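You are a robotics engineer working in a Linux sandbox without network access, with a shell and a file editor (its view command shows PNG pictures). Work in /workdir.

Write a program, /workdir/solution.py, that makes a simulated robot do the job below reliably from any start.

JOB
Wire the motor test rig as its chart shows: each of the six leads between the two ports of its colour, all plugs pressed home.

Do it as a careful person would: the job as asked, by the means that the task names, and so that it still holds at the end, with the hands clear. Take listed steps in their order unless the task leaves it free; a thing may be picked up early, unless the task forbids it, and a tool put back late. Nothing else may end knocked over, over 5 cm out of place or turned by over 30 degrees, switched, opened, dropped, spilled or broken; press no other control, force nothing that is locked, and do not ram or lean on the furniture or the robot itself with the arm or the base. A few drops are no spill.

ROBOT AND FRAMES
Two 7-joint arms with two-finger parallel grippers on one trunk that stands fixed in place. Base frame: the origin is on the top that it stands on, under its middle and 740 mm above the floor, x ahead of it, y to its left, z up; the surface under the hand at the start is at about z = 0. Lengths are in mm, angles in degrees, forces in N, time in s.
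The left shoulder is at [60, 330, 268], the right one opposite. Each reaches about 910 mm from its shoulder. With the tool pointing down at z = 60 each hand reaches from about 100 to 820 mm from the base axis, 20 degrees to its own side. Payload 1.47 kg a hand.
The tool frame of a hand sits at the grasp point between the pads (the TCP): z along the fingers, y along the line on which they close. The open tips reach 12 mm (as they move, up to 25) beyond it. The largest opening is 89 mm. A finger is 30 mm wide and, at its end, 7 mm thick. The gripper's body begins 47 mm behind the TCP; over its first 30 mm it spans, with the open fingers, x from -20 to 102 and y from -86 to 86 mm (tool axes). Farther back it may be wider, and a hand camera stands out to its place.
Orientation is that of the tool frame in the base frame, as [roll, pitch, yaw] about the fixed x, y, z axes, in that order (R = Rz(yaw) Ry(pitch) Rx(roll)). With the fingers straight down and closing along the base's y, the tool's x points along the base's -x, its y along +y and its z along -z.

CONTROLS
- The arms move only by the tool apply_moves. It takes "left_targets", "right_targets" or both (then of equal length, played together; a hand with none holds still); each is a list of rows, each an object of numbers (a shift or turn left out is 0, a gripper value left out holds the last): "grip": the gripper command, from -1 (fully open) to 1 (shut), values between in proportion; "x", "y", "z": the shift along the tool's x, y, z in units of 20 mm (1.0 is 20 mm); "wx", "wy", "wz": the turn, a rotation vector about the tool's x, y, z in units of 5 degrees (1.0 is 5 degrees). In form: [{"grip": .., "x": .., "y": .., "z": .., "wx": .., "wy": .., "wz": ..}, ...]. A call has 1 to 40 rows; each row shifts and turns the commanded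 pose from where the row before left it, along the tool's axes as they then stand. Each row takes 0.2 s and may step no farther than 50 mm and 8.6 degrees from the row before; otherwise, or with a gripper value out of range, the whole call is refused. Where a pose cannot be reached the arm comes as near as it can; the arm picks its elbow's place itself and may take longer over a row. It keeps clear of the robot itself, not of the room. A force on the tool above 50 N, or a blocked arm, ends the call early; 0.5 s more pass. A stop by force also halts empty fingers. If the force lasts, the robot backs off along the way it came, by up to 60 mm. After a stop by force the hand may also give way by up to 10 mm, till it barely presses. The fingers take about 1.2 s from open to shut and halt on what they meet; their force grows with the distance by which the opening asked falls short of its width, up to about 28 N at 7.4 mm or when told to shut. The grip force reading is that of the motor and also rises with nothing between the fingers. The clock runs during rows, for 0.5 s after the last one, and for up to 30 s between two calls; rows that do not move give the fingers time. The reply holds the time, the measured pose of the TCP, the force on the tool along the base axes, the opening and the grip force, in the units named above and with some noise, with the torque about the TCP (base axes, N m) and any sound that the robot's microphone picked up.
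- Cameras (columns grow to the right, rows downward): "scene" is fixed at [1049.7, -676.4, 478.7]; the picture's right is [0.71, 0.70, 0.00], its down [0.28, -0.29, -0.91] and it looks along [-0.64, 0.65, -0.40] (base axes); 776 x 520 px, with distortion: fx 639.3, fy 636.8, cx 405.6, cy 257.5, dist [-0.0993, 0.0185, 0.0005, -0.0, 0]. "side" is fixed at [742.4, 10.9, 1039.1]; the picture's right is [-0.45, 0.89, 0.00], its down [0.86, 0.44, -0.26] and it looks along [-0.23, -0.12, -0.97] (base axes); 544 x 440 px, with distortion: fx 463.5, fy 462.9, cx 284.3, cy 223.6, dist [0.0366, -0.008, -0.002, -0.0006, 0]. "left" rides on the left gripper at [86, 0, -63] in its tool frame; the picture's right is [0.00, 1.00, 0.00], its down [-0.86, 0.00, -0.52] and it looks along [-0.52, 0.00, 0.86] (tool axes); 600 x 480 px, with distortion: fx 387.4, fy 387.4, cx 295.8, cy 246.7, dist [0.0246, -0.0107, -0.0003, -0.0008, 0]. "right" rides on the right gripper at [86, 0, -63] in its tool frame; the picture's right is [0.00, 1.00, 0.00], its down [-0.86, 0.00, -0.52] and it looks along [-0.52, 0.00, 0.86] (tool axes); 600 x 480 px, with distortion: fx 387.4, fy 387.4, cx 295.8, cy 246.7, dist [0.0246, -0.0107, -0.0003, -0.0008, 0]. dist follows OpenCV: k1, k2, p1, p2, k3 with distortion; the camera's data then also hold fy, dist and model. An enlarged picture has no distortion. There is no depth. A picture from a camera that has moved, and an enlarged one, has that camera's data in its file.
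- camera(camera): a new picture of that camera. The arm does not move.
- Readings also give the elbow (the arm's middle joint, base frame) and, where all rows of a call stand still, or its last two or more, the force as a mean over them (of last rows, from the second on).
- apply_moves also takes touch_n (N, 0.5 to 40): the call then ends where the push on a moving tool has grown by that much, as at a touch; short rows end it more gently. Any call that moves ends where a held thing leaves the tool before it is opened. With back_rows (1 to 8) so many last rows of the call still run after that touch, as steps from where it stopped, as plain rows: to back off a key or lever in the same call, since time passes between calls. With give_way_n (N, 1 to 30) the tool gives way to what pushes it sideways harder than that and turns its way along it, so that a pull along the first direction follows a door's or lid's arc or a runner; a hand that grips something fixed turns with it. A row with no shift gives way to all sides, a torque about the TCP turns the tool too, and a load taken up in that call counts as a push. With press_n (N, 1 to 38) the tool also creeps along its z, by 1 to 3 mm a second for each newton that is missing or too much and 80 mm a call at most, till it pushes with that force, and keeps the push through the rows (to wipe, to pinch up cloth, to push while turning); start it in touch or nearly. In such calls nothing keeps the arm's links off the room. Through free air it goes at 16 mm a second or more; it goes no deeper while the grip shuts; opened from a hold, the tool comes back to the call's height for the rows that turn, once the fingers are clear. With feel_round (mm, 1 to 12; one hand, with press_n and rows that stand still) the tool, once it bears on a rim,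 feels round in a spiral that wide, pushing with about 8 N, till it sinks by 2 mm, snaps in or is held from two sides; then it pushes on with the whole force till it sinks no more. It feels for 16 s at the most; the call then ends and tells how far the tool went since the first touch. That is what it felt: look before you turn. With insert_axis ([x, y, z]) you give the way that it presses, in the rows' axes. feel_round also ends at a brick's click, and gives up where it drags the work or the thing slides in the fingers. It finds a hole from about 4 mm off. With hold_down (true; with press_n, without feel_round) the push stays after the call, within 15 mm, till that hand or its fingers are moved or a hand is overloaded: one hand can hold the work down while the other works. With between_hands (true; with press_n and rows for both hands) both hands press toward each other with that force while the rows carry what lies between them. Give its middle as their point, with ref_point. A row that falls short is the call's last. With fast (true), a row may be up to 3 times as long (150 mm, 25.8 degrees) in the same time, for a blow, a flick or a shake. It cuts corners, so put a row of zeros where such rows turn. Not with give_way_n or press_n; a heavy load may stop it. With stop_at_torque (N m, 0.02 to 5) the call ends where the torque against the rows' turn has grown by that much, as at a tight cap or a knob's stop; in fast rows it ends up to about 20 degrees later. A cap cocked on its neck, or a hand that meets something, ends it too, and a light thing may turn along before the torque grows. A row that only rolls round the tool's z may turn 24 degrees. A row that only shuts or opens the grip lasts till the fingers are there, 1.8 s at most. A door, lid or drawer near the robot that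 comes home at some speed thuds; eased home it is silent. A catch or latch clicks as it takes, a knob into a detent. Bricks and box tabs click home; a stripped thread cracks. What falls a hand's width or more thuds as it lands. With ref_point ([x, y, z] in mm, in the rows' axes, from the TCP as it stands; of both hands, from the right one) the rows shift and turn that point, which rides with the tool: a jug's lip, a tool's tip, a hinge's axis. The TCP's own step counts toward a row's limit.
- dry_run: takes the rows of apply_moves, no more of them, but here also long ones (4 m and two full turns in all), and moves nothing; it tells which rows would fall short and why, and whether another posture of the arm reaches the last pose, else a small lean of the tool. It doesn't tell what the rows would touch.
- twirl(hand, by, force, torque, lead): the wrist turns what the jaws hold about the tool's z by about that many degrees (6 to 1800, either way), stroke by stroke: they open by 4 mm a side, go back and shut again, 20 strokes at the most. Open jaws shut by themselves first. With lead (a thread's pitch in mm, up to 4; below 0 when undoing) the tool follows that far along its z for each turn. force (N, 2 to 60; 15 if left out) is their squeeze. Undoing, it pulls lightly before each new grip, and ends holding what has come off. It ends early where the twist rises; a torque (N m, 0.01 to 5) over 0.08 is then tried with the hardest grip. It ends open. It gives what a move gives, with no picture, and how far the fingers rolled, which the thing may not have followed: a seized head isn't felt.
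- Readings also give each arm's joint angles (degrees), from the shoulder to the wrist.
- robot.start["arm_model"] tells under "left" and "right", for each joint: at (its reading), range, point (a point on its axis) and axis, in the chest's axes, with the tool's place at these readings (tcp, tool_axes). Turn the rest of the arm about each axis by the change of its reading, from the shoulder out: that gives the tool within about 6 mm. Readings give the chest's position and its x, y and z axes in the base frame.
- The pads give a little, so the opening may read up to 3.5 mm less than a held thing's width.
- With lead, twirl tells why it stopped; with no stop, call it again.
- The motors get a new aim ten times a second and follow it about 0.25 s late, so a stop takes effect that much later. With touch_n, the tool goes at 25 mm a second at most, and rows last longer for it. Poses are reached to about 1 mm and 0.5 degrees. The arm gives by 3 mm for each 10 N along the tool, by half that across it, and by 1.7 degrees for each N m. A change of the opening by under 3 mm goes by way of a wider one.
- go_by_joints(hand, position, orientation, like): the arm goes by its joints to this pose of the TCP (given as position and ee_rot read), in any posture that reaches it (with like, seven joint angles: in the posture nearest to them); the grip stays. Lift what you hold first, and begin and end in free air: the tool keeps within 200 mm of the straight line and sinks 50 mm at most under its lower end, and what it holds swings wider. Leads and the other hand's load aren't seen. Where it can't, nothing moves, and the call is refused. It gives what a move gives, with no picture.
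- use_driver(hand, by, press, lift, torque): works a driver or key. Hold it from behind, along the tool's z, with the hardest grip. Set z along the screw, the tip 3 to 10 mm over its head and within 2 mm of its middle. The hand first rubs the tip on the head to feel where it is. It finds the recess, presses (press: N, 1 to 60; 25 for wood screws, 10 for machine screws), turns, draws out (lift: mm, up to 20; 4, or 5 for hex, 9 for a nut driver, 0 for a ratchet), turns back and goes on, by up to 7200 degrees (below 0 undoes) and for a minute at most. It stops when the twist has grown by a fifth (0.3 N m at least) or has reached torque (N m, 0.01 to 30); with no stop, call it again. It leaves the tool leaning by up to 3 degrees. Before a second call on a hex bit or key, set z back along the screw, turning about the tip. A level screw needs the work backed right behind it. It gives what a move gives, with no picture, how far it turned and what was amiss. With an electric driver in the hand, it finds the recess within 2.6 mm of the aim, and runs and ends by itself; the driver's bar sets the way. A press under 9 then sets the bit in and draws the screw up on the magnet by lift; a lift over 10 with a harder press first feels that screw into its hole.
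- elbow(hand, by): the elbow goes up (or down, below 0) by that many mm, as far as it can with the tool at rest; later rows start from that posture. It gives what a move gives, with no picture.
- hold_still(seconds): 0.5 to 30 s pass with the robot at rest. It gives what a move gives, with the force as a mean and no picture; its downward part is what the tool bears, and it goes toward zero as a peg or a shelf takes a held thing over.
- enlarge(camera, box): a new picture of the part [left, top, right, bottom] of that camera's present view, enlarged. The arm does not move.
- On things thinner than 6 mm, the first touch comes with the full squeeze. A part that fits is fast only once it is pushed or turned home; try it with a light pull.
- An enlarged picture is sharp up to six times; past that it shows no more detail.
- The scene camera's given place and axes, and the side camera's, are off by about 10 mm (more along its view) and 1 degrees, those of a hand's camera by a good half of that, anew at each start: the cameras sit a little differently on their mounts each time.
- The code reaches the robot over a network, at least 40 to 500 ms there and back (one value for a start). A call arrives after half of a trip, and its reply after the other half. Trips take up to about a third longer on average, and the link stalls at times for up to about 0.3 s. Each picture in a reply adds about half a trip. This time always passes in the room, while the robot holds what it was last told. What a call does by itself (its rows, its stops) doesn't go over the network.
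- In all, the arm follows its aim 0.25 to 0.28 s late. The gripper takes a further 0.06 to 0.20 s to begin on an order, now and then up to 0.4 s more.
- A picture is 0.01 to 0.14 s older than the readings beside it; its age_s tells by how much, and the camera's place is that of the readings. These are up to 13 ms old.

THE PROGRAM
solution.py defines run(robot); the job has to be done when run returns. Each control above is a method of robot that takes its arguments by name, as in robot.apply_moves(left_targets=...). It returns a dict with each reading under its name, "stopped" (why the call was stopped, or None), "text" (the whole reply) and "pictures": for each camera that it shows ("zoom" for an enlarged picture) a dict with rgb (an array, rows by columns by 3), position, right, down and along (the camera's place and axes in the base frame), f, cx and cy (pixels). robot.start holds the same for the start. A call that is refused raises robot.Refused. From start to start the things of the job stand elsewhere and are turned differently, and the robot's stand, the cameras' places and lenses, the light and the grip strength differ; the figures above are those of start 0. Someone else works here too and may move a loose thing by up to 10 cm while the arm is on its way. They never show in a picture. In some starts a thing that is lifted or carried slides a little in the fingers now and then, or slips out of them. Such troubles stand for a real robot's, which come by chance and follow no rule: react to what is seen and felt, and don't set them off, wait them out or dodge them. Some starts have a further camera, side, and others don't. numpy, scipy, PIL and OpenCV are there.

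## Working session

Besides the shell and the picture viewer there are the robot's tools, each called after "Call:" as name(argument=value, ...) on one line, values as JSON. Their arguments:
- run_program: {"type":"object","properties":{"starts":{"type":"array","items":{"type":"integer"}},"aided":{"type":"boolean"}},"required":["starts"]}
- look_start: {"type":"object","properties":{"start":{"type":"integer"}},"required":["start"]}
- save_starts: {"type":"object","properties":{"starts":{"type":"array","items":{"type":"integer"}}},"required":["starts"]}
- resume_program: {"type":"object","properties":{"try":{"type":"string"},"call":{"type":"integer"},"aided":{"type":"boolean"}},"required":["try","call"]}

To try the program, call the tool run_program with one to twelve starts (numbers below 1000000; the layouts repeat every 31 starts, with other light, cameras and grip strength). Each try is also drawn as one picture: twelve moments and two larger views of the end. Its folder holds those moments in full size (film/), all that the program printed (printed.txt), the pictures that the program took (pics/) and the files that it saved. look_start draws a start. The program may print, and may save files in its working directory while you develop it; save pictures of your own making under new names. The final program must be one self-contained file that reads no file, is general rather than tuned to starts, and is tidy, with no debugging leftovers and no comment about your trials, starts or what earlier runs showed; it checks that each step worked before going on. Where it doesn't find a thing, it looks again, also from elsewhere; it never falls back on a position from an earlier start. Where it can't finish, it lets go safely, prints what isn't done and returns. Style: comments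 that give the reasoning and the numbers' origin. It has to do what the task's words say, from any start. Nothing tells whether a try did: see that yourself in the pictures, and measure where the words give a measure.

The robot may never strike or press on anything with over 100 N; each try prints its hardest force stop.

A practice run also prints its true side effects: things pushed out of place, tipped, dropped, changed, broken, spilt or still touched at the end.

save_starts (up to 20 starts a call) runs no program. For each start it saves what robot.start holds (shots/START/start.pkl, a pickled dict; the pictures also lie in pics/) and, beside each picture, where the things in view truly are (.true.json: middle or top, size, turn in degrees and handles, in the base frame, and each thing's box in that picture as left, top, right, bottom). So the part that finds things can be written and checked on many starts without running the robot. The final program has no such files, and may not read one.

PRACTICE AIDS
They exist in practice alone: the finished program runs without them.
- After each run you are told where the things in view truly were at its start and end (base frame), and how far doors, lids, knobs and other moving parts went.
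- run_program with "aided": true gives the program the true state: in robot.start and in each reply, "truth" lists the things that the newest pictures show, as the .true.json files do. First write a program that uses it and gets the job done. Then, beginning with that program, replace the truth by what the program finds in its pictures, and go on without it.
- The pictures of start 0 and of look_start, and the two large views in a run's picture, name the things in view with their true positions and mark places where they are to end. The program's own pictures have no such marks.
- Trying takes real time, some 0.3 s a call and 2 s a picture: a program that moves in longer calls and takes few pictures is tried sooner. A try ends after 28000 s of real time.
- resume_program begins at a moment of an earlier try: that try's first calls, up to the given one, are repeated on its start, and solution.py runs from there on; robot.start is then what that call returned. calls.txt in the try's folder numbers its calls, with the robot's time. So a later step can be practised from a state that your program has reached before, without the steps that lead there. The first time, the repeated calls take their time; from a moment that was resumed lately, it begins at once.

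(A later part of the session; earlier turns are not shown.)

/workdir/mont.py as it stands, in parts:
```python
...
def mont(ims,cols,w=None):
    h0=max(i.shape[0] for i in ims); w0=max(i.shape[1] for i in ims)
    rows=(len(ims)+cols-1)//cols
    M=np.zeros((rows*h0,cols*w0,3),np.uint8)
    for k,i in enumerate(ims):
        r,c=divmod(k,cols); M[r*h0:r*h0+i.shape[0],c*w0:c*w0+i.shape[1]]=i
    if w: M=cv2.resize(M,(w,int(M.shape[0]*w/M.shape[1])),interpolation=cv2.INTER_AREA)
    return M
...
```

```bash
cd /workdir; cat src/10_rig.py src/50_hands.py
```

```text
# ------------------------------------------------------------------ the rig

def rig_to_base(rig, points):
    """rig is (x, y, z, yaw)."""
    return np.asarray(points, float) @ turn(UP * rig[3]).T + rig[:3]


def ring_map(top):
    """How much each pixel of a top view (1 mm each) is like the middle of a socket.

    A socket is a 15 mm ring round a 7 mm hole.  Glare can turn the hole white,
    so only its evenness all round and its contrast count, not its colour.
    """
    top = blur(top, 0.7)
    ways = [heading(a)[:2] for a in range(0, 360, 30)]
    ring = np.array([shifted(top, *(5.9 * w)) for w in ways])
    outside = np.array([shifted(top, *(9.2 * w)) for w in ways])
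    mean = ring.mean(axis=0)
    uneven = np.linalg.norm(ring - mean, axis=-1).mean(axis=0)
    hole = np.linalg.norm(top - mean, axis=-1)
    rim = np.median(np.linalg.norm(outside - ring, axis=-1), axis=0)
    contrast = np.sqrt(hole * (rim + 5))
    return np.clip(contrast / (uneven + 6) - 1, 0, 2).astype(np.float32) / 2


def match_rig(view, centre, reach, yaws):
    """Slide the pattern of sockets over the view; gives their places and how many matched.

    An uncalibrated camera is up to 10 mm off along its view, hence the scales.
    """
    middle = SOCKET_POINTS.mean(axis=0)
    grid = level_grid(np.array([centre[0], centre[1], middle[2]]), reach[0] + 70, reach[1] + 125, 1.0)
    rings = ring_map(view.sample(grid)) * view.shows(grid, 8)
    rings = blur(cv2.dilate(rings, np.ones((4, 4), np.uint8)), 1.0)
    best = (-1.0, None)
    for yaw in yaws:
        for scale in (0.96, 0.98, 1.0, 1.02, 1.04):
            offsets = scale * (SOCKET_POINTS - middle) @ turn(UP * yaw).T
            score = sum(shifted(rings, *np.round(o[:2])) for o in offsets)
            peak = np.unravel_index(np.argmax(score), score.shape)
            if score[peak] > best[0]:
                best = (score[peak], grid[peak] + offsets)
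    return best[1], best[0]


def ring_centre(view, guess):
    """The exact middle of a socket: the point round which its picture is most even."""
    step = 0.25
    offsets = level_grid(np.zeros(3), 11, 11, step)
    radius = np.maximum(np.linalg.norm(offsets, axis=-1), 1e-6)
    band = (radius / step).astype(int).ravel()
    used = (radius > 2) & (radius < 8.7)
    outward = (offsets[..., :2] / radius[..., None])[used]
    radii = (np.arange(band.max() + 1) + 0.5) * step
    centre = np.array(guess, float)
    for sigma in (1.2,) * 4 + (0.7,) * 3 + (0.35,) * 3:
        patch = blur(view.sample(offsets + centre), sigma / step)
        slopes, misfits = [], []
        for channel in np.moveaxis(patch, -1, 0):
            profile = np.bincount(band, channel.ravel()) / np.maximum(np.bincount(band), 1)
            slopes.append(-np.interp(radius[used], radii, np.gradient(profile, step))[:, None] * outward)
            misfits.append(channel[used] - np.interp(radius[used], radii, profile))
        slopes, misfits = np.vstack(slopes), np.concatenate(misfits)
        centre[:2] += np.clip(np.linalg.lstsq(slopes, misfits, rcond=None)[0], -1, 1)
    # A true ring leaves little unexplained; the flat socket's slot leaves a bit more.
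    if misfits.std() > 0.7 * (patch[used] - patch[used].mean(axis=0)).std():
        return None
    return centre


def sight_sockets(view, guesses):
    """(socket number, pixel) for each socket that is clearly seen near its guess."""
    sightings = []
    for number, guess in enumerate(guesses):
        if view.shows(guess, 20):
            centre = ring_centre(view, guess)
            if centre is not None and np.linalg.norm(centre - guess) < 4:
                sightings.append((number, view.project(centre)))
    return sightings


def solve_rig(sightings, rig):
    """The rig's pose and both cameras' mount errors from (hand, raw view, sightings).

    Gives them with the median misfit in pixels.  The weak priors are the
    stated mount errors (some 6 mm and 0.6 degrees) and a bench at z = 0.
    """
    def misfit(v):
        mounts = dict(zip(HANDS, v[4:].reshape(2, 6)))
        parts = []
        for hand, view, seen in sightings:
            points = rig_to_base(v[:4], SOCKET_POINTS[[number for number, _ in seen]])
            parts.append((view.remounted(mounts[hand]).project(points) - [uv for _, uv in seen]).ravel())
        priors = np.r_[v[2] / 2, (v[4:].reshape(2, 6) / [6, 6, 6, 0.6, 0.6, 0.6]).ravel()]
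        return np.concatenate(parts + [0.3 * priors])

    start = least_squares(misfit, np.r_[rig, np.zeros(12)], loss="soft_l1").x
    v = least_squares(misfit, start, loss="cauchy", f_scale=0.5).x
    return v[:4], dict(zip(HANDS, v[4:].reshape(2, 6))), np.median(np.abs(misfit(v)[:-13]))


def rig_from_sockets(points):
    """The rig's rough pose from the places of all its sockets."""
    ends = (SOCKET_POINTS[2] - SOCKET_POINTS[1], points[2] - points[1])
    yaw = wrap(bearing(ends[1]) - bearing(ends[0]))
    origin = points.mean(axis=0) - turn(UP * yaw) @ SOCKET_POINTS.mean(axis=0)
    return np.array([origin[0], origin[1], 0.0, yaw])


# ---------------------------------------------------------------- the hands

class Setback(Exception):
    """A step did not work out; the caller takes stock and tries again."""


def azimuth_of(hand, axes):
    """The camera's azimuth, counted so that the wrist's end stop is never crossed.

    The last joint stops with the camera some 150 degrees round to the hand's
    own side, so all turning goes by way of the inner side and the front.
    """
    return wrap(bearing(axes[:, 0]) + 25 * SIDE[hand]) - 25 * SIDE[hand]


class Hands:
    """Moves, grips and pictures in base-frame terms."""

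    def __init__(self, robot):
        self.robot = robot
        self.reading = robot.start
        self.aim = {hand: self.pose(hand) for hand in HANDS}
        self.mount = {hand: np.zeros(6) for hand in HANDS}
        self.sounds = []
        # One view of each camera with the tool's pose then: it tells where the camera rides.
        self.first = {hand: (self.raw_look(hand), self.pose(hand)) for hand in HANDS}

    def pose(self, hand):
        angles = self.reading[hand + "_ee_rot"]
        return (np.array(self.reading[hand + "_position"], float),
                Rotation.from_euler("xyz", angles, degrees=True).as_matrix())

    def width(self, hand):
        return self.reading[hand + "_gripper_width"]

    def send(self, rows, **options):
        """One call of apply_moves; gives why it was stopped, or None."""
        self.reading = self.robot.apply_moves(**{h + "_targets": r for h, r in rows.items()}, **options)
        self.sounds.append(str(self.reading.get("heard", "")))
        return self.reading["stopped"]

    def rows_to(self, hand, goal, shares):
        """Rows along the straight line to goal, with the turn about the vertical kept apart."""
        (p0, r0), (p1, r1) = self.aim[hand], goal
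        swing = azimuth_of(hand, r1) - azimuth_of(hand, r0)
        rest = turn_of(r0.T @ turn(-UP * swing) @ r1)
        rows, p, r = [], p0, r0
        for share in shares:
            p_next, r_next = p0 + share * (p1 - p0), turn(UP * swing * share) @ r0 @ turn(rest * share)
            values = np.r_[r.T @ (p_next - p) / 20, turn_of(r.T @ r_next) / 5]
            rows.append(dict(zip(("x", "y", "z", "wx", "wy", "wz"), map(float, values))))
            p, r = p_next, r_next
        return rows

    def move(self, goals, openings=None, step=45.0, **options):
        """Move hands to (position, axes) together; gives why it was stopped, or None.

        The speed rises and falls as a sine, so that a hanging lead swings
        little; step is the longest row.  Rows may turn 8.6 degrees at most.
        """
        count = 1
        for hand, (position, axes) in goals.items():
            p0, r0 = self.aim[hand]
            swing = azimuth_of(hand, axes) - azimuth_of(hand, r0)
            angle = abs(swing) + np.linalg.norm(turn_of(r0.T @ turn(-UP * swing) @ axes))
            count = max(count, math.ceil(math.pi / 2 * max(np.linalg.norm(position - p0) / step, angle / 8.4)))
        shares = (1 - np.cos(np.pi * np.arange(1, count + 1) / count)) / 2
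        rows = {hand: self.rows_to(hand, goal, shares) for hand, goal in goals.items()}
        for hand, opening in (openings or {}).items():
            rows[hand][0]["grip"] = self.grip_value(opening)
        stopped = None
        for first in range(0, count, 40):
            stopped = stopped or self.send({h: r[first:first + 40] for h, r in rows.items()}, **options)
        for hand, goal in goals.items():
            # After a stop, or short of a pose, the robot goes on from where it got to.
            self.aim[hand] = self.pose(hand) if stopped or not self.is_at(hand, goal) else goal
        return stopped

    def is_at(self, hand, goal):
        position, axes = self.pose(hand)
        return np.linalg.norm(position - goal[0]) < 6 and np.linalg.norm(turn_of(axes.T @ goal[1])) < 3

    def go(self, goals, openings=None, step=45.0):
        """A move through free air that has to arrive."""
        stopped = self.move(goals, openings, step)
        if stopped or not all(self.is_at(hand, goal) for hand, goal in goals.items()):
            raise Setback(stopped or "a pose was out of reach")

    def shift(self, hand, by, step=45.0):
        self.go({hand: (self.aim[hand][0] + by, self.aim[hand][1])}, step=step)

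    def settle(self, hand, position, tolerance):
        """The joints have about 1 mm of play; trim the aim by what the readings show."""
        for _ in range(3):
            error = position - self.pose(hand)[0]
            if np.linalg.norm(error) < tolerance:
                break
            self.shift(hand, 0.8 * error)

    @staticmethod
    def grip_value(opening):
        return float(np.clip(1 - opening / 44.5, -1, 1))

    def grip(self, hand, opening):
        self.send({hand: [{"grip": self.grip_value(opening)}]})
        return self.width(hand)

    def wait(self, seconds):
        self.reading = self.robot.hold_still(seconds=seconds)
        self.sounds.append(str(self.reading.get("heard", "")))

    def raw_look(self, hand):
        return View(self.robot.camera(camera=hand)["pictures"][hand])

    def look(self, hand):
        return self.raw_look(hand).remounted(self.mount[hand])

    def camera_now(self, hand):
        """The hand's camera where it stands now (with an old picture), for aiming."""
        view, (p0, r0) = self.first[hand]
        p, r = self.pose(hand)
        return View(view.picture, p + r @ r0.T @ (view.place - p0), view.axes @ r0 @ r.T).remounted(self.mount[hand])

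    def look_closely(self, hand, point, half):
        """An enlarged picture that reaches half mm up and down from point."""
        camera = self.camera_now(hand)
        size = np.array(camera.rgb.shape[1::-1], float)
        reach = np.minimum(half * camera.focal / camera.depth(point) * [1.25, 1], size / 2)
        middle = np.clip(camera.project(point), reach, size - reach)
        box = [int(v) for v in np.r_[np.ceil(middle - reach), middle + reach]]
        return View(self.robot.enlarge(camera=hand, box=box)["pictures"]["zoom"]).remounted(self.mount[hand])

    def viewpoint(self, hand, target, distance, axes):
        """The tool's pose that puts target in the middle of the picture at that distance."""
        view, (p0, r0) = self.first[hand]
        return target - axes @ r0.T @ (view.place - p0 + distance * view.axes[2]), axes
```

```bash
cd /workdir; cat dev/skel.py mont.py
```

```text
import pickle
def grip_face(x0=8.0,proud=4.0):
    d=np.array([math.sin(math.radians(LEAN)),0,math.cos(math.radians(LEAN))])
    return np.array([x0,0,FINGER_TIP])+d*((15-x0)*d[0]+proud)
class Spy:
    def __init__(s,robot): s.r=robot; s.start=robot.start; s.Refused=robot.Refused; s.truth=robot.start.get('truth'); s.n=0; s.last=robot.start
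    def __getattr__(s,name):
        f=getattr(s.r,name)
        def g(**k):
            r=f(**k); s.n+=1
            if 'truth' in r: s.truth=r['truth']
            if 'time' in r: s.last=r
            if r.get('stopped') or r.get('heard'): print('   #',s.n,r.get('time'),name,r.get('heard'),(r.get('stopped') or '')[:150])
            return r
        return g
def keep(H,name,view,**k):
    pic=dict(view.picture); pic['rgb']=cv2.imencode('.png',pic['rgb'])[1]
    pickle.dump(dict(pic=pic,place=view.place,axes=view.axes,truth=H.robot.truth,pose={h:H.pose(h) for h in HANDS},**k),open(f'k{H.robot.n:03d}_{name}.pkl','wb'))
def tplugs(H,col):
    out=[]
    for t in H.robot.truth:
        if t['name']==col+' plug':
            A=turn(UP*t['yaw'])@turn([t['tilt'],0,0])@np.diag([1.,-1,-1]); out.append((np.array(t['centre']),A,t))
    return out
def survey(H):
    sight=[]
    v=H.first['left'][0]; pts,sc=match_rig(v,(460,0),(130,150),np.arange(-12,13,2)); rig=rig_from_sockets(pts)
    sight.append(('left',v,sight_sockets(v,pts)))
    mid=rig_to_base(rig,SOCKET_POINTS.mean(0))
    H.go({h:(np.array([mid[0]-10,mid[1]+170*SIDE[h],320]),attitude(180)) for h in HANDS},{h:36 for h in HANDS})
    H.go({h:(np.array([mid[0]-10,mid[1]+170*SIDE[h],300]),attitude(10*SIDE[h])) for h in HANDS})
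    for off,dist,az,lean in ((105,250,10,0),(45,230,55,28),(50,240,100,5)):
        H.go({h:H.viewpoint(h,mid+[0,off*SIDE[h],0],dist,attitude(az*SIDE[h],lean)) for h in HANDS})
        for h in HANDS:
            v=H.raw_look(h); pts,sc=match_rig(v,mid,(25,25),[rig[3]-2,rig[3],rig[3]+2]); seen=sight_sockets(v,pts); print(h,round(sc,1),len(seen)); keep(H,'cal'+h,v)
            if len(seen)>=4: sight.append((h,v,seen))
    rig,H.mount,err=solve_rig(sight,rig); print('rig',rig.round(2),{h:m.round(2) for h,m in H.mount.items()},err)
    return rig
def take(H,col,taker,az,guess):
    holder=OTHER[taker]; R=attitude(az,LEAN); g=grip_face(); pin=6.5 if col=='white' else 12
    R2=attitude(az+35*SIDE[taker],LEAN)
    H.go({taker:(guess-R2@g+heading(az+35*SIDE[taker])*70,R2)},{taker:36})
    H.wait(1)
    v=H.look(taker); keep(H,f'hang0{col}',v,hand=taker)
    c,A,t=min(tplugs(H,col),key=lambda p:p[0][2]); print('hang',col,t['centre'],t['yaw'],t['tilt'],t['size'],'vs guess',(c-guess).round(0))
    keep(H,f'hang1{col}',H.look_closely(taker,c,35),hand=taker)
    if col=='white':
        az=az+wrap(t['yaw']-az,90); print('az',az)
    R=attitude(az,LEAN); face=c+A[:,2]*(t['size'][2]/2-pin)
    H.go({taker:(face-R@g+heading(az)*45,R)})
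    keep(H,f'hang2{col}',H.look_closely(taker,c,35),hand=taker)
    c,A,t=min(tplugs(H,col),key=lambda p:p[0][2]); face=c+A[:,2]*(t['size'][2]/2-pin)
    H.go({taker:(face-R@g,R)},step=20); H.settle(taker,face-R@g,0.8)
    keep(H,f'hang3{col}',H.look_closely(taker,c,35),hand=taker)
    print('took',H.grip(taker,0))
def inhand(H,col,h):
    p,R=H.pose(h); c,A,t=min(tplugs(H,col),key=lambda q:np.linalg.norm(q[0]-p))
    return R.T@(c+A[:,2]*t['size'][2]/2-p),R.T@A
def wire(H,rig,col):
    P='left' if col in('blue','yellow','orange') else 'right'; Q=OTHER[P]; s=SIDE[P]; g=grip_face()
    rest={h:(rig_to_base(rig,[30,SIDE[h]*200-20,260]),attitude(60*SIDE[h],10)) for h in HANDS}
    H.go({Q:rest[Q],P:H.viewpoint(P,rig_to_base(rig,[-40,280 if s>0 else -330,0]),340,attitude(0,-15))},{P:89})
    keep(H,'table'+col,H.look(P),hand=P)
    pl=tplugs(H,col)
    if not pl:
        keep(H,'table'+col,H.look_closely(P,rig_to_base(rig,[20,-330,0]),100),hand=P); pl=tplugs(H,col)
    c,A,t=max(pl,key=lambda p:p[0][0]); az=bearing(A[:,2]); c=c-A[:,2]*1
    R=attitude(az)
    H.go({P:(np.r_[c[:2],75],R)},{P:24})
    keep(H,'close'+col,H.look(P),hand=P)
    H.go({P:(np.r_[c[:2],36],R)})
    H.move({P:(np.r_[c[:2],22],R)},touch_n=3,step=6); print('down',H.pose(P)[0],'w',H.grip(P,0))
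    H.go({P:(np.r_[c[:2]-A[:2,2]*60,290],R)},step=30)
    spot=rig_to_base(rig,[-5,230 if s>0 else -295,160])
    hz=s*70
    H.go({P:(spot+heading(hz)*88+UP*200,attitude(hz))},step=30)
    take(H,col,Q,-s*65,spot)
    H.grip(P,30); H.shift(P,UP*35+heading(hz)*30)
    hz=-s*70
    H.go({Q:(spot+heading(hz)*72+UP*155,attitude(hz)),P:(spot+heading(s*90)*130+UP*120,attitude(s*90,LEAN))},step=30)
    take(H,col,P,s*55,spot)
    mid=rig_to_base(rig,np.mean(list(SOCKETS[col].values()),axis=0))
    face={h:np.array([mid[0]+20,mid[1]+50*SIDE[h],175]) for h in HANDS}
    H.go({h:(face[h]-attitude(45*SIDE[h],LEAN)@g,attitude(45*SIDE[h],LEAN)) for h in HANDS},step=30)
    held={}
    for h in HANDS:
        for cam in HANDS: keep(H,f'held{col}_{h}_{cam}',H.look_closely(cam,face[h],22),hand=h,cam=cam)
        held[h]=inhand(H,col,h); print('held',h,held[h][0].round(1),held[h][1][:,2].round(3),held[h][1][:,0].round(2))
    RR={}; port={h:rig_to_base(rig,SOCKETS[col][h]) for h in HANDS}
    for h in HANDS:
        R=attitude(62*SIDE[h],LEAN)
        if col=='white':
            w=bearing(R@held[h][1][:,0]); R=turn(UP*(wrap(rig[3]+90-w+17*SIDE[h],180)-17*SIDE[h]))@R; print('usb az',azimuth_of(h,R))
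        RR[h]=turn_onto(R@held[h][1][:,2],-UP)@R
    at=lambda h,tip,R=None:(tip-(RR[h] if R is None else R)@held[h][0],RR[h] if R is None else R)
    first='left' if col in('red','black') else 'right'; second=OTHER[first]
    wait=np.array([port[second][0]+10,port[first][1]+SIDE[second]*110,port[second][2]+45]); Rw=attitude(70*SIDE[second],LEAN)
    H.go({first:at(first,port[first]+[25,0,100]),second:at(second,wait+[25,0,70],Rw)},step=30)
    H.go({first:at(first,port[first]+UP*15),second:at(second,wait,Rw)},step=30)
    for h in(first,second):
        if h==second: H.go({h:at(h,port[h]+UP*15)},step=30)
        goal=at(h,port[h]+UP*2); H.go({h:goal}); H.settle(h,goal[0],0.6)
        keep(H,f'hover{col}_{h}',H.look_closely(h,port[h]+UP*8,25),hand=h)
        H.send({h:[{}]*10},press_n=15,feel_round=4,insert_axis=[float(v) for v in RR[h].T@-UP]); H.aim[h]=H.pose(h)
        p,R=H.pose(h); print('INS',col,h,H.reading['time'],(p+R@held[h][0]-port[h]).round(1),H.reading.get('heard'),H.reading.get(f'the {h} tool went since the first touch'))
        H.grip(h,H.width(h)+5.5)
        H.shift(h,-RR[h][:,2]*45); 
        H.go({h:(H.aim[h][0]+UP*90+[0,SIDE[h]*40,0],H.aim[h][1])})
    keep(H,'done'+col,H.look('left'))
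    H.robot.camera(camera='scene')
def run(robot):
    H=Hands(Spy(robot)); rig=survey(H)
    for col in SOCKETS:
        print('=====',col,H.robot.n,H.reading['time'])
        wire(H,rig,col)
    H.go({h:(rig_to_base(rig,[30,SIDE[h]*200-20,260]),attitude(60*SIDE[h],10)) for h in HANDS})
    keep(H,'endL',H.look('left')); keep(H,'endR',H.look('right'))
import pickle,numpy as np,cv2,sys
def mont(ims,cols,w=None):
    h0=max(i.shape[0] for i in ims); w0=max(i.shape[1] for i in ims)
    rows=(len(ims)+cols-1)//cols
    M=np.zeros((rows*h0,cols*w0,3),np.uint8)
    for k,i in enumerate(ims):
        r,c=divmod(k,cols); M[r*h0:r*h0+i.shape[0],c*w0:c*w0+i.shape[1]]=i
    if w: M=cv2.resize(M,(w,int(M.shape[0]*w/M.shape[1])),interpolation=cv2.INTER_AREA)
    return M
if __name__=='__main__':
    for name,rng in (('a',range(1,10)),('b',range(10,19))):
        ims=[]
        for s in rng:
            d=pickle.load(open(f'shots/{s}/start.pkl','rb'))
            im=d['pictures']['scene']['rgb'][:,:,::-1].copy()
            cv2.putText(im,str(s),(10,30),0,1,(0,255,0),2); ims.append(im)
        cv2.imwrite(f'v/scene_{name}.png',mont(ims,3,2000))
def show(files,cols=2,w=None,out='v/a.png',crop=None):
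    ims=[]
    for f in files:
        if f.endswith('.pkl'): im=pickle.load(open(f,'rb'))['rgb'][:,:,::-1].copy()
        else: im=cv2.imread(f)
        if crop: im=im[crop[1]:crop[3],crop[0]:crop[2]].copy()
        cv2.putText(im,f.split('/')[-1][:-4],(5,16),0,0.5,(0,255,0),1); ims.append(im)
    cv2.imwrite('/workdir/'+out,mont(ims,cols,w))
```

View /workdir/start0/pics/000_scene.png

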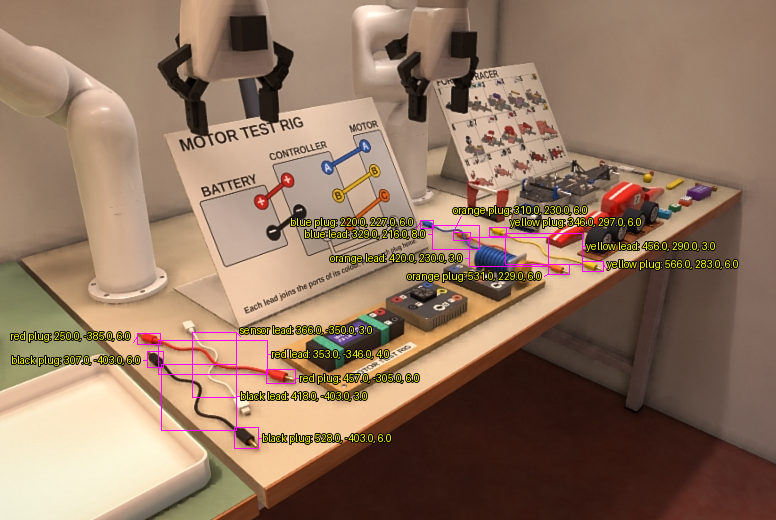

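```bash
cd /workdir; ls runs/008_start2 | head -150 | tr '\n' ' '; echo; grep -E "INS|held|=====|hang|rig " runs/008_start2/printed.txt | cut -c1-250
```

```text
calls.txt film.png k006_calleft.pkl k007_calright.pkl k009_calleft.pkl k010_calright.pkl k012_calleft.pkl k013_calright.pkl k015_tablered.pkl k017_closered.pkl k025_hang0red.pkl k026_hang1red.pkl k028_hang2red.pkl k032_hang3red.pkl k039_hang0red.pkl k040_hang1red.pkl k042_hang2red.pkl k045_hang3red.pkl k048_heldred_left_left.pkl k049_heldred_left_right.pkl k050_heldred_right_left.pkl k051_heldred_right_right.pkl k055_hoverred_left.pkl k064_hoverred_right.pkl k069_donered.pkl k072_tableblue.pkl k074_closeblue.pkl k082_hang0blue.pkl k083_hang1blue.pkl k085_hang2blue.pkl k087_hang3blue.pkl k094_hang0blue.pkl k095_hang1blue.pkl k097_hang2blue.pkl k099_hang3blue.pkl k102_heldblue_left_left.pkl k103_heldblue_left_right.pkl k104_heldblue_right_left.pkl k105_heldblue_right_right.pkl k110_hoverblue_right.pkl k120_hoverblue_left.pkl k125_doneblue.pkl k128_tableblack.pkl k130_closeblack.pkl k138_hang0black.pkl k139_hang1black.pkl k141_hang2black.pkl k144_hang3black.pkl k151_hang0black.pkl k152_hang1black.pkl k154_hang2black.pkl k158_hang3black.pkl k161_heldblack_left_left.pkl k162_heldblack_left_right.pkl k163_heldblack_right_left.pkl k164_heldblack_right_right.pkl k171_hoverblack_left.pkl k179_hoverblack_right.pkl k184_doneblack.pkl k187_tableyellow.pkl k189_closeyellow.pkl k197_hang0yellow.pkl k198_hang1yellow.pkl k200_hang2yellow.pkl k203_hang3yellow.pkl k210_hang0yellow.pkl k211_hang1yellow.pkl k213_hang2yellow.pkl k217_hang3yellow.pkl k220_heldyellow_left_left.pkl k221_heldyellow_left_right.pkl k222_heldyellow_right_left.pkl k223_heldyellow_right_right.pkl k230_hoveryellow_right.pkl k238_hoveryellow_left.pkl k243_doneyellow.pkl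 k246_tableorange.pkl k248_closeorange.pkl k256_hang0orange.pkl k257_hang1orange.pkl k259_hang2orange.pkl k263_hang3orange.pkl k270_hang0orange.pkl k271_hang1orange.pkl k273_hang2orange.pkl k277_hang3orange.pkl k280_heldorange_left_left.pkl k281_heldorange_left_right.pkl k282_heldorange_right_left.pkl k283_heldorange_right_right.pkl k290_hoverorange_right.pkl k300_hoverorange_left.pkl k305_doneorange.pkl k308_tablewhite.pkl k309_tablewhite.pkl printed.txt solution.py 
rig [3.9863e+02 2.8230e+01 1.9000e-01 6.0000e-02] {'left': array([-4.67, -0.26,  8.63, -0.04, -0.11, -0.32]), 'right': array([-5.22, -2.57,  4.71,  0.42,  0.36,  0.19])} 0.14467366708913687
===== red 13 20.9
   # 19 32.9 apply_moves None stopped in row 4 (right hand): the force on the tool changed by as much as was asked; the commanded pose now lies on the row's line, as far along as t
hang red [387.0, -266.0, 165.0] 20.0 4 [12.0, 12.0, 41.0] vs guess [-7.  1.  5.]
hang red [441.0, -257.0, 160.0] -171.0 5 [12.0, 12.0, 41.0] vs guess [47. 10. -0.]
held left [17.6  0.6 41.5] [ 0.497 -0.022  0.867] [ 0.62  0.71 -0.34]
held right [17.4  1.1 41.2] [0.524 0.032 0.851] [-0.39  0.9   0.21]
   # 56 81.1 apply_moves snap stopped in row 10 (left hand): it sank and bears again, or is held from two sides; the commanded pose is now the measured one
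INS red left 81.1 [ -0.6  -0.4 -13.4] snap [0.9, 0.3, -6.3]
   # 65 95.9 apply_moves None stopped in row 10 (right hand): it sank and bears again, or is held from two sides; the commanded pose is now the measured one
INS red right 95.9 [ 0. -3. -7.] None [-0.1, -3.5, -6.8]
===== blue 70 99.7
   # 76 110.1 apply_moves None stopped in row 4 (left hand): the force on the tool changed by as much as was asked; the commanded pose now lies on the row's line, as far along as th
hang blue [391.0, 254.0, 165.0] 157.0 4 [12.0, 12.0, 41.0] vs guess [-2. -4.  5.]
hang blue [430.0, 259.0, 159.0] 4.0 4 [12.0, 12.0, 41.0] vs guess [37.  1. -1.]
held left [16.4 -0.5 41.8] [ 0.481 -0.016  0.877] [ 0.59  0.74 -0.31]
held right [15.6 -0.6 43. ] [0.482 0.015 0.876] [-0.62  0.71  0.33]
   # 111 156.3 apply_moves snap stopped in row 10 (right hand): it sank and bears again, or is held from two sides; the commanded pose is now the measured one
INS blue right 156.3 [ -0.    0.9 -12.5] snap [0.5, -0.1, -8.7]
   # 121 168.9 apply_moves snap stopped in row 10 (left hand): it sank and bears again, or is held from two sides; the commanded pose is now the measured one
INS blue left 168.9 [ -0.7   0.8 -12. ] snap [0.4, 0.3, -8.8]
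===== black 126 172.4
   # 132 182.9 apply_moves None stopped in row 4 (right hand): the force on the tool changed by as much as was asked; the commanded pose now lies on the row's line, as far along as t
hang black [387.0, -268.0, 165.0] 20.0 3 [12.0, 12.0, 41.0] vs guess [-7. -1.  5.]
hang black [438.0, -259.0, 159.0] -169.0 4 [12.0, 12.0, 41.0] vs guess [44.  8. -1.]
held left [18.  -0.6 41.9] [ 0.505 -0.038  0.863] [ 0.62  0.71 -0.33]
held right [17.8  0.1 41.8] [0.525 0.03  0.851] [-0.36  0.91  0.19]
   # 172 233.4 apply_moves snap stopped in row 10 (left hand): it sank and bears again, or is held from two sides; the commanded pose is now the measured one
INS black left 233.4 [ -1.1   0.6 -12.5] snap [-0.3, 1.0, -12.1]
   # 180 244.4 apply_moves None stopped in row 10 (right hand): it sank and bears again, or is held from two sides; the commanded pose is now the measured one
INS black right 244.4 [ 0.4 -1.3 -8.1] None [0.2, -1.4, -7.1]
===== yellow 185 248.0
   # 191 258.6 apply_moves None stopped in row 4 (left hand): the force on the tool changed by as much as was asked; the commanded pose now lies on the row's line, as far along as th
hang yellow [391.0, 259.0, 164.0] 157.0 4 [12.0, 12.0, 41.0] vs guess [-2.  1.  4.]
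hang yellow [424.0, 252.0, 155.0] 14.0 7 [12.0, 12.0, 41.0] vs guess [31. -6. -5.]
held left [18.5 -0.6 42.3] [ 0.5   -0.038  0.865] [ 0.62  0.71 -0.33]
held right [16.7 -0.2 42.9] [0.473 0.002 0.881] [-0.63  0.7   0.34]
   # 231 309.7 apply_moves snap stopped in row 10 (right hand): it sank and bears again, or is held from two sides; the commanded pose is now the measured one
INS yellow right 309.7 [ -0.1   0.4 -12.3] snap [0.1, -0.4, -6.6]
   # 239 321.3 apply_moves None stopped in row 10 (left hand): it sank and bears again, or is held from two sides; the commanded pose is now the measured one
INS yellow left 321.3 [-0.1  2.6 -7.7] None [0.1, 1.8, -8.1]
===== orange 244 325.0
   # 250 335.3 apply_moves None stopped in row 4 (left hand): the force on the tool changed by as much as was asked; the commanded pose now lies on the row's line, as far along as th
hang orange [392.0, 258.0, 162.0] 158.0 4 [12.0, 12.0, 41.0] vs guess [-1. -0.  2.]
hang orange [429.0, 250.0, 156.0] 6.0 5 [12.0, 12.0, 41.0] vs guess [36. -8. -4.]
held left [18.3 -0.7 42.7] [ 0.492 -0.021  0.87 ] [ 0.6   0.73 -0.32]
held right [17.8  0.6 42. ] [0.506 0.042 0.862] [-0.62  0.71  0.33]
   # 291 392.0 apply_moves snap stopped in row 10 (right hand): it sank and bears again, or is held from two sides; the commanded pose is now the measured one
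INS orange right 392.0 [ -1.2   0.5 -12.2] snap [0.5, 0.0, -8.5]
   # 301 407.7 apply_moves None stopped in row 10 (left hand): it sank and bears again, or is held from two sides; the commanded pose is now the measured one
INS orange left 407.7 [-0.   3.1 -8.5] None [-1.2, 4.0, -8.5]
===== white 306 411.4
```

```bash
cd /workdir; cat > dev/kk.py <<'E'
import sys,glob,pickle,cv2,numpy as np
sys.path.insert(0,'/workdir')
from mont import mont
def load(f):
    d=pickle.load(open(f,'rb')); d['pic']=dict(d['pic']); d['pic']['rgb']=cv2.imdecode(d['pic']['rgb'],1); return d
def showk(files,cols=3,w=1800,out='/workdir/v/a.png'):
    ims=[]
    for f in files:
        im=load(f)['pic']['rgb'][:,:,::-1].copy(); cv2.putText(im,f.split('/')[-1][:-4],(5,20),0,0.7,(0,255,0),2); ims.append(im)
    cv2.imwrite(out,mont(ims,cols,w))
if __name__=='__main__':
    fs=[]
    for p in sys.argv[2:]: fs+=sorted(glob.glob(p))
    showk(fs,int(sys.argv[1]))
E
python dev/kk.py 3 'runs/008_start2/k*hover*' 'runs/008_start2/k*doneorange*' 'runs/008_start2/k*donered*'
```

```text
(no output)
```

View /workdir/v/a.png

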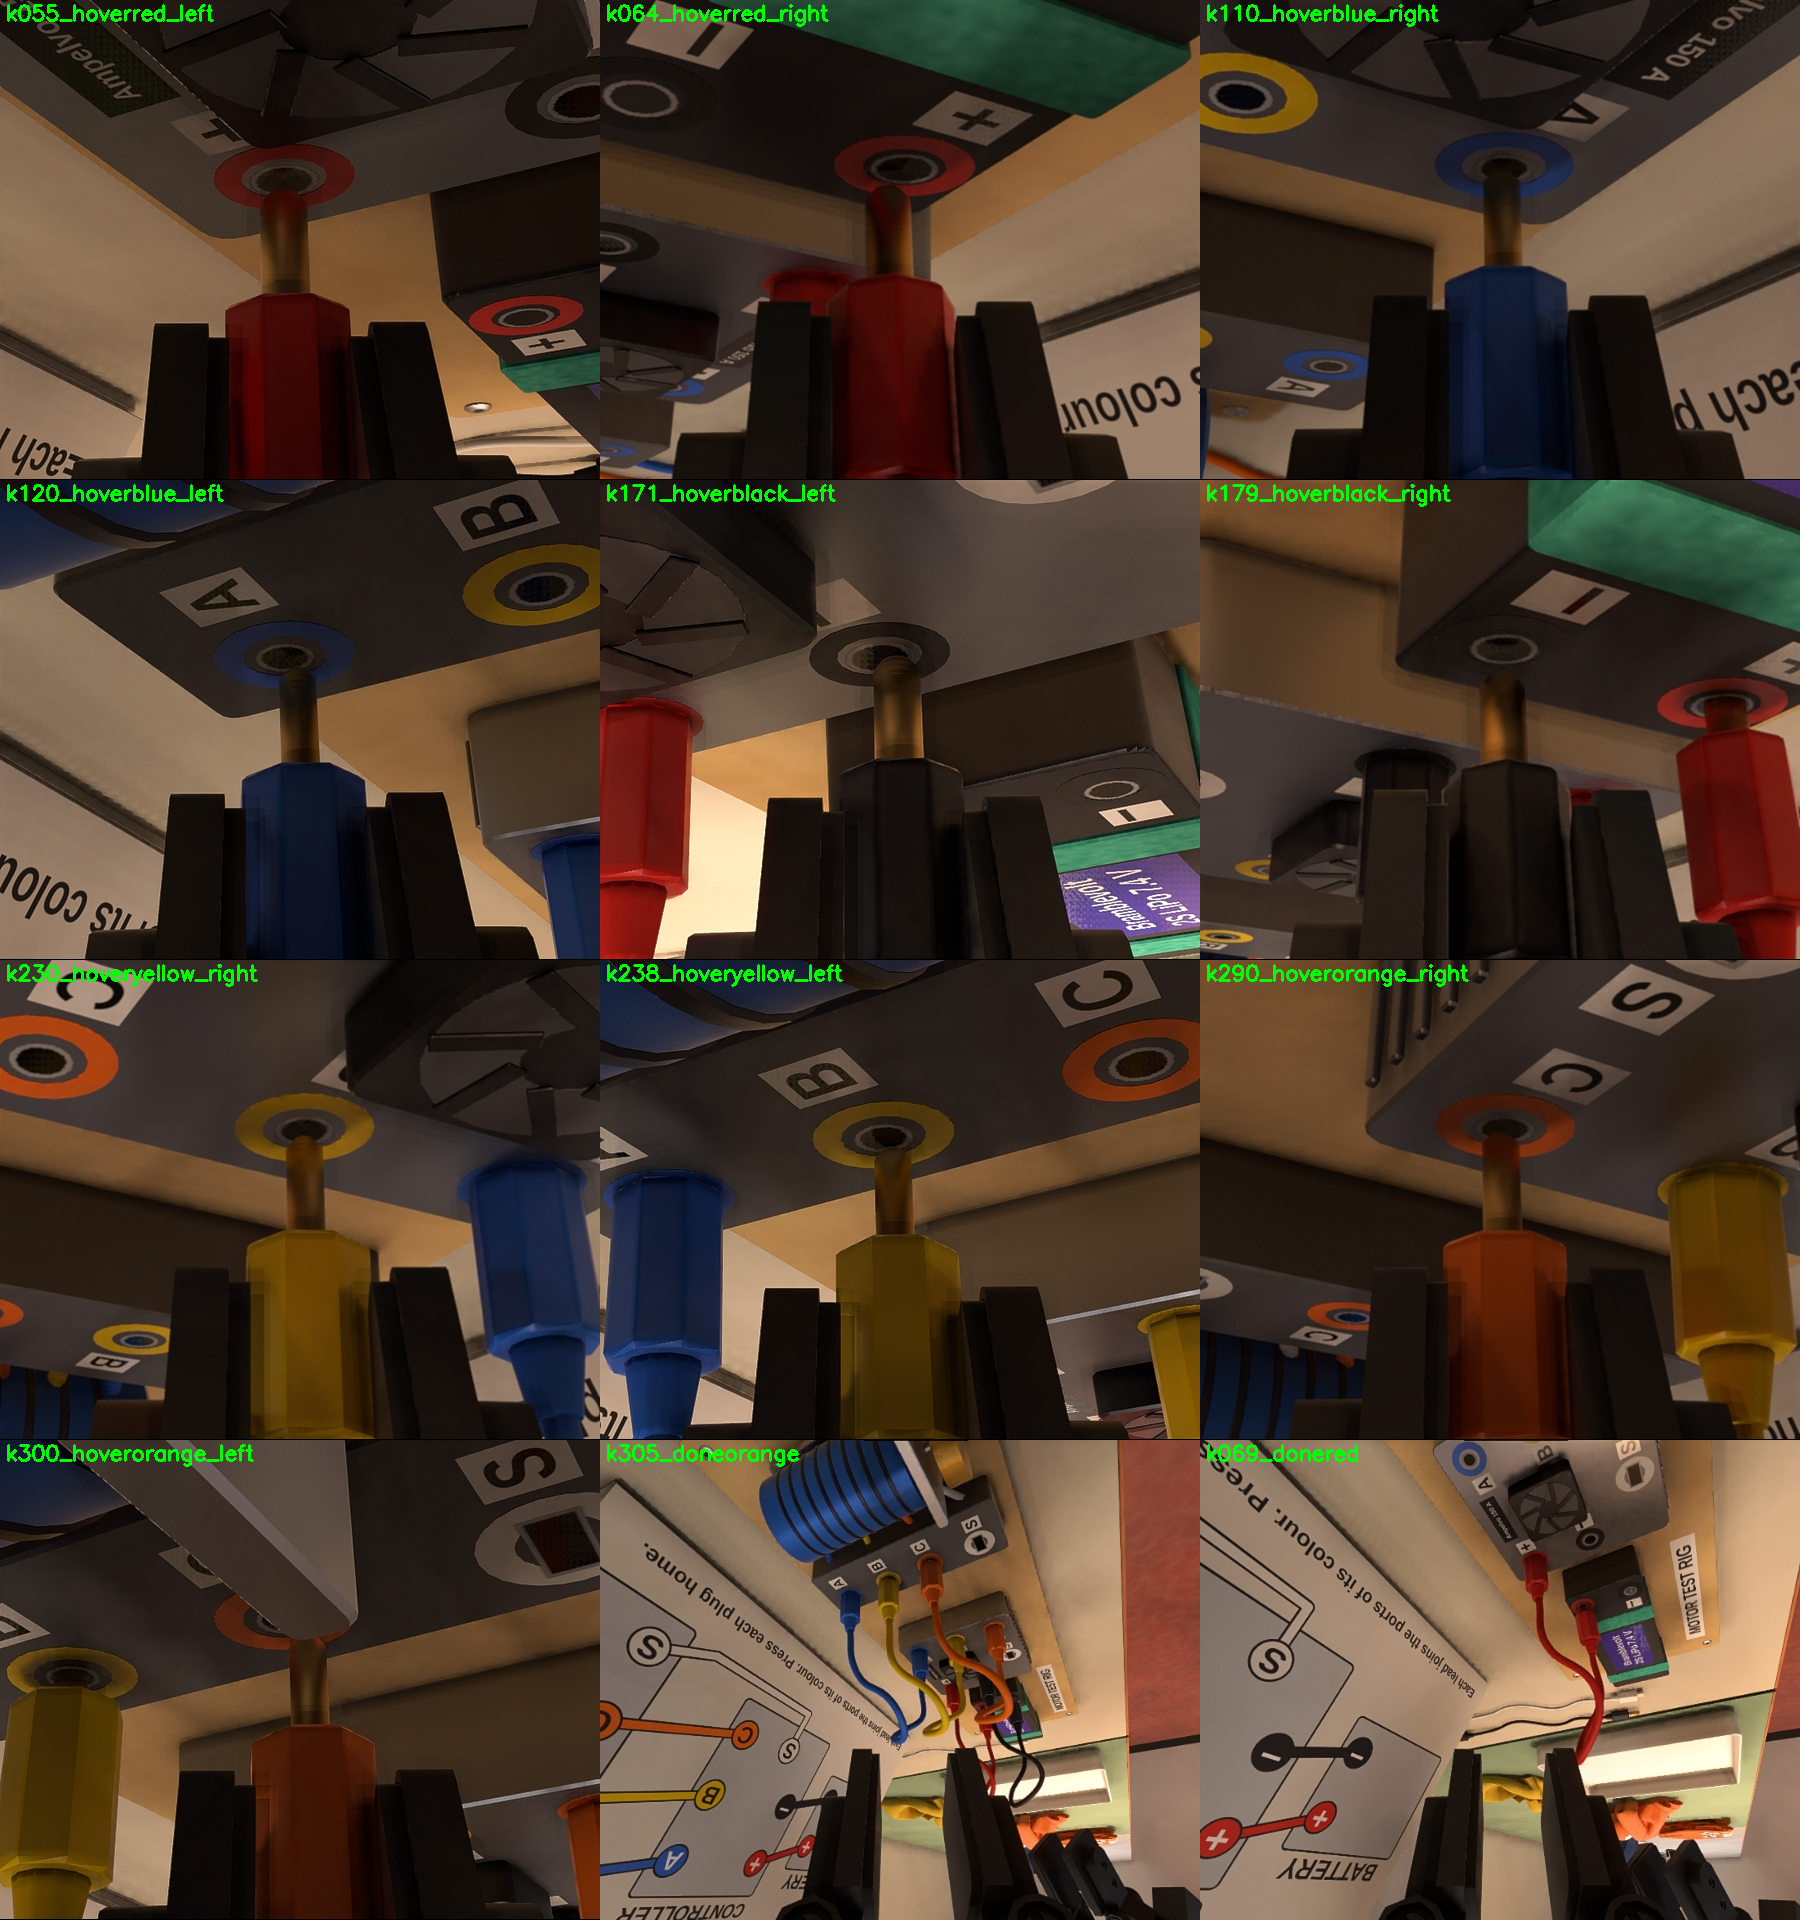

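```bash
cd /workdir; python - <<'E'
import sys,glob,collections,json
sys.path.insert(0,'dev')
from kk import *
c=collections.Counter()
for f in glob.glob('runs/008*/k*.pkl'):
    for t in pickle.load(open(f,'rb'))['truth']: c[t['name']]+=1
print(c)
c=collections.Counter()
for f in glob.glob('shots/*/pics/*.true.json'):
    d=json.load(open(f))
    for t in (d if isinstance(d,list) else d['things']): c[t['name']]+=1
print(c)
E
python dev/kk.py 4 'runs/008_start13/k*hang[013]black*' 'runs/008_start13/k*heldblack*' 'runs/008_start13/k*hang[013]yellow*' 
```

```text
Counter({'red plug': 372, 'black plug': 372, 'blue plug': 372, 'yellow plug': 372, 'orange plug': 372, 'red lead': 186, 'black lead': 186, 'blue lead': 186, 'yellow lead': 186, 'orange lead': 186, 'sensor lead': 186})
Counter({'red plug': 248, 'black plug': 248, 'yellow plug': 248, 'orange plug': 248, 'blue plug': 240, 'red lead': 124, 'black lead': 124, 'blue lead': 124, 'yellow lead': 124, 'orange lead': 124, 'sensor lead': 124, 'white plug': 8})
```

View /workdir/v/a.png

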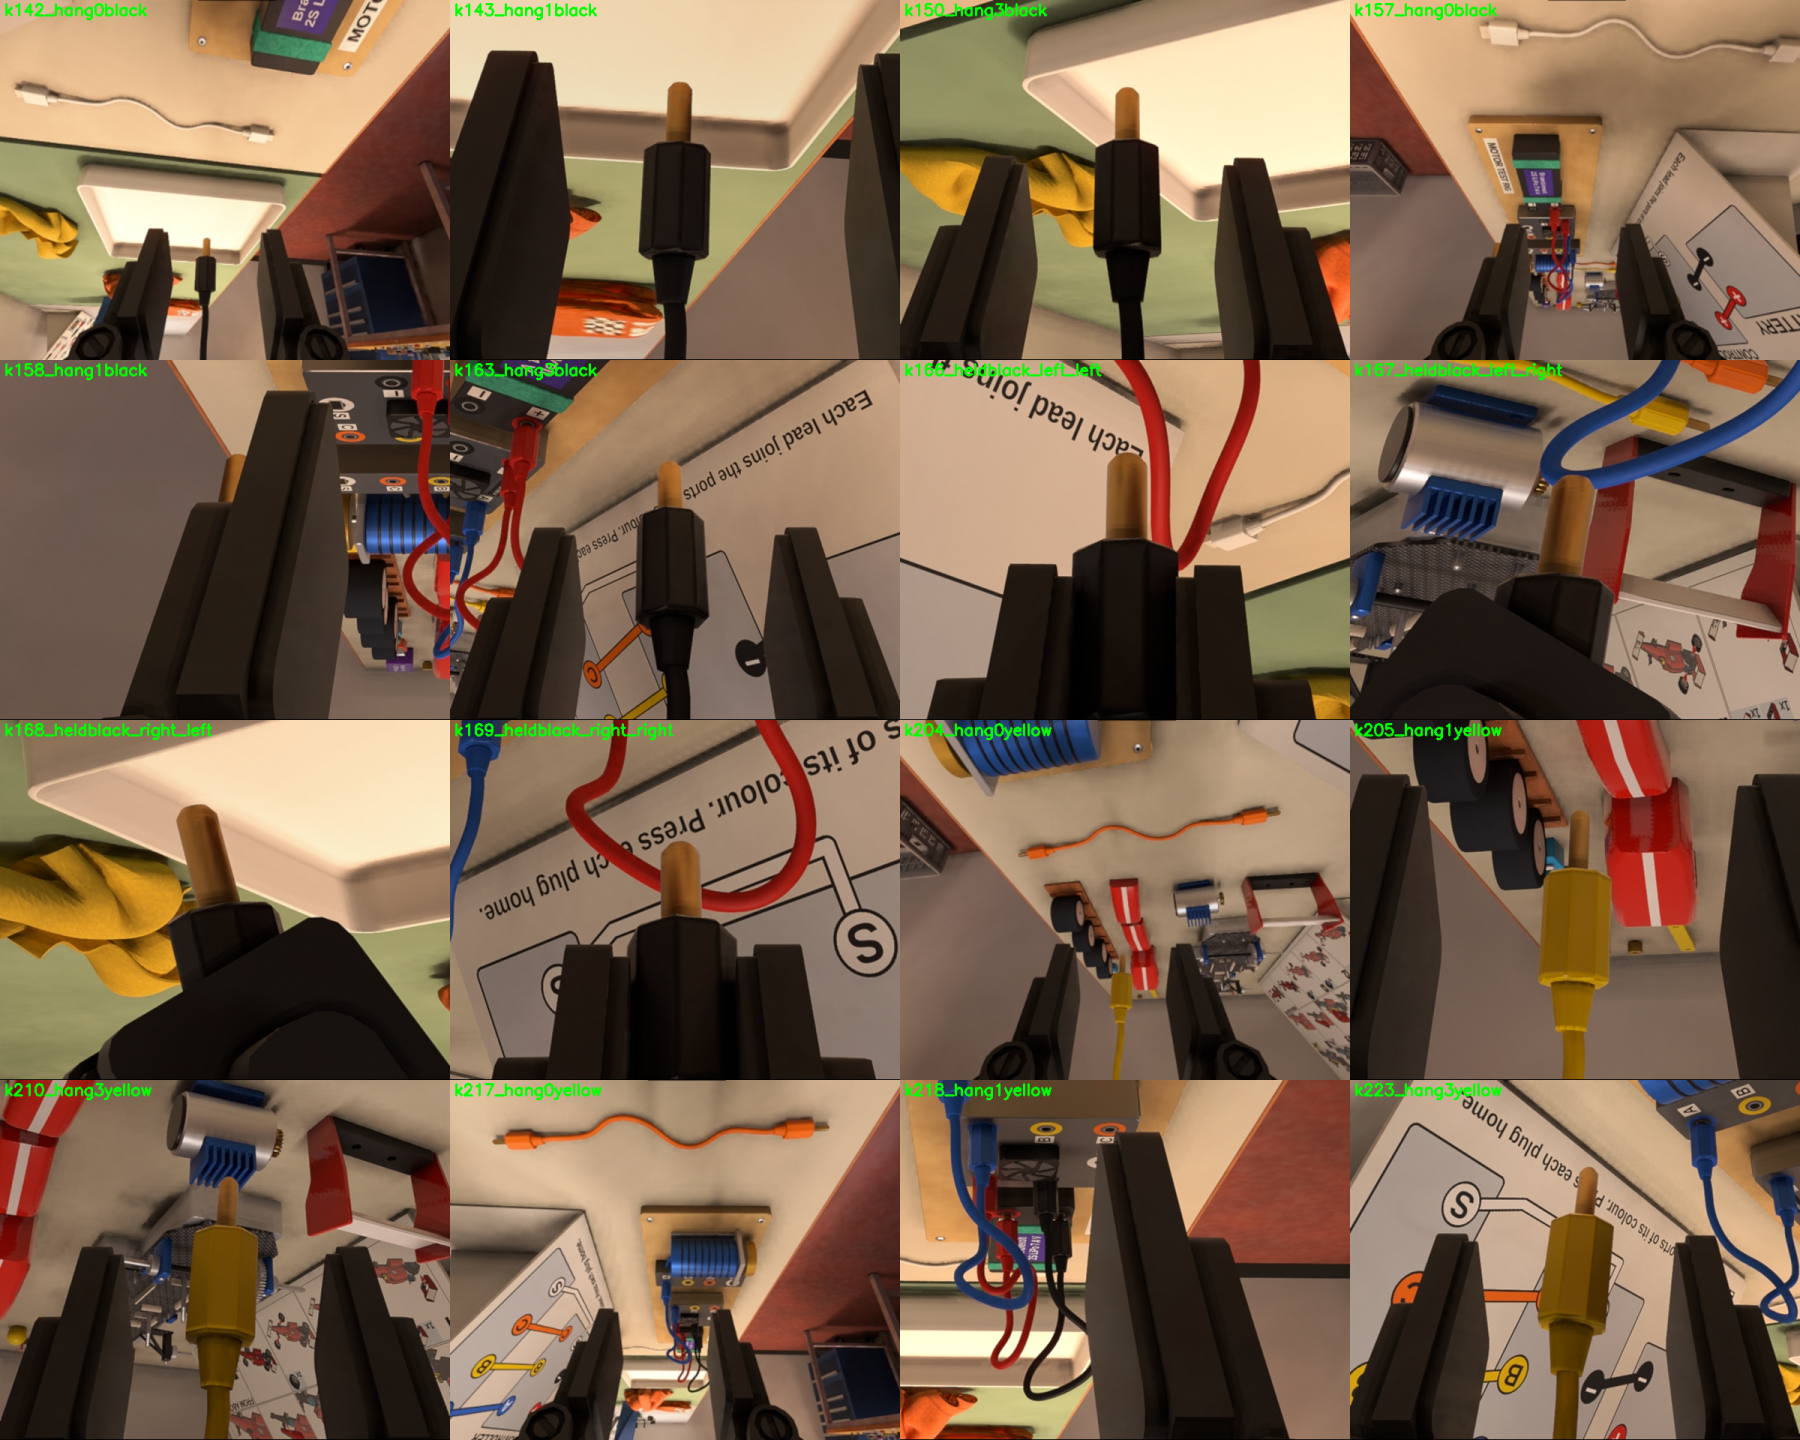

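```bash
cd /workdir; python dev/kk.py 4 'runs/008_start13/k*table*' 'runs/008_start2/k*table[rbw]*' 'runs/008_start13/k*close[rb]*' 
```

```text
(no output)
```

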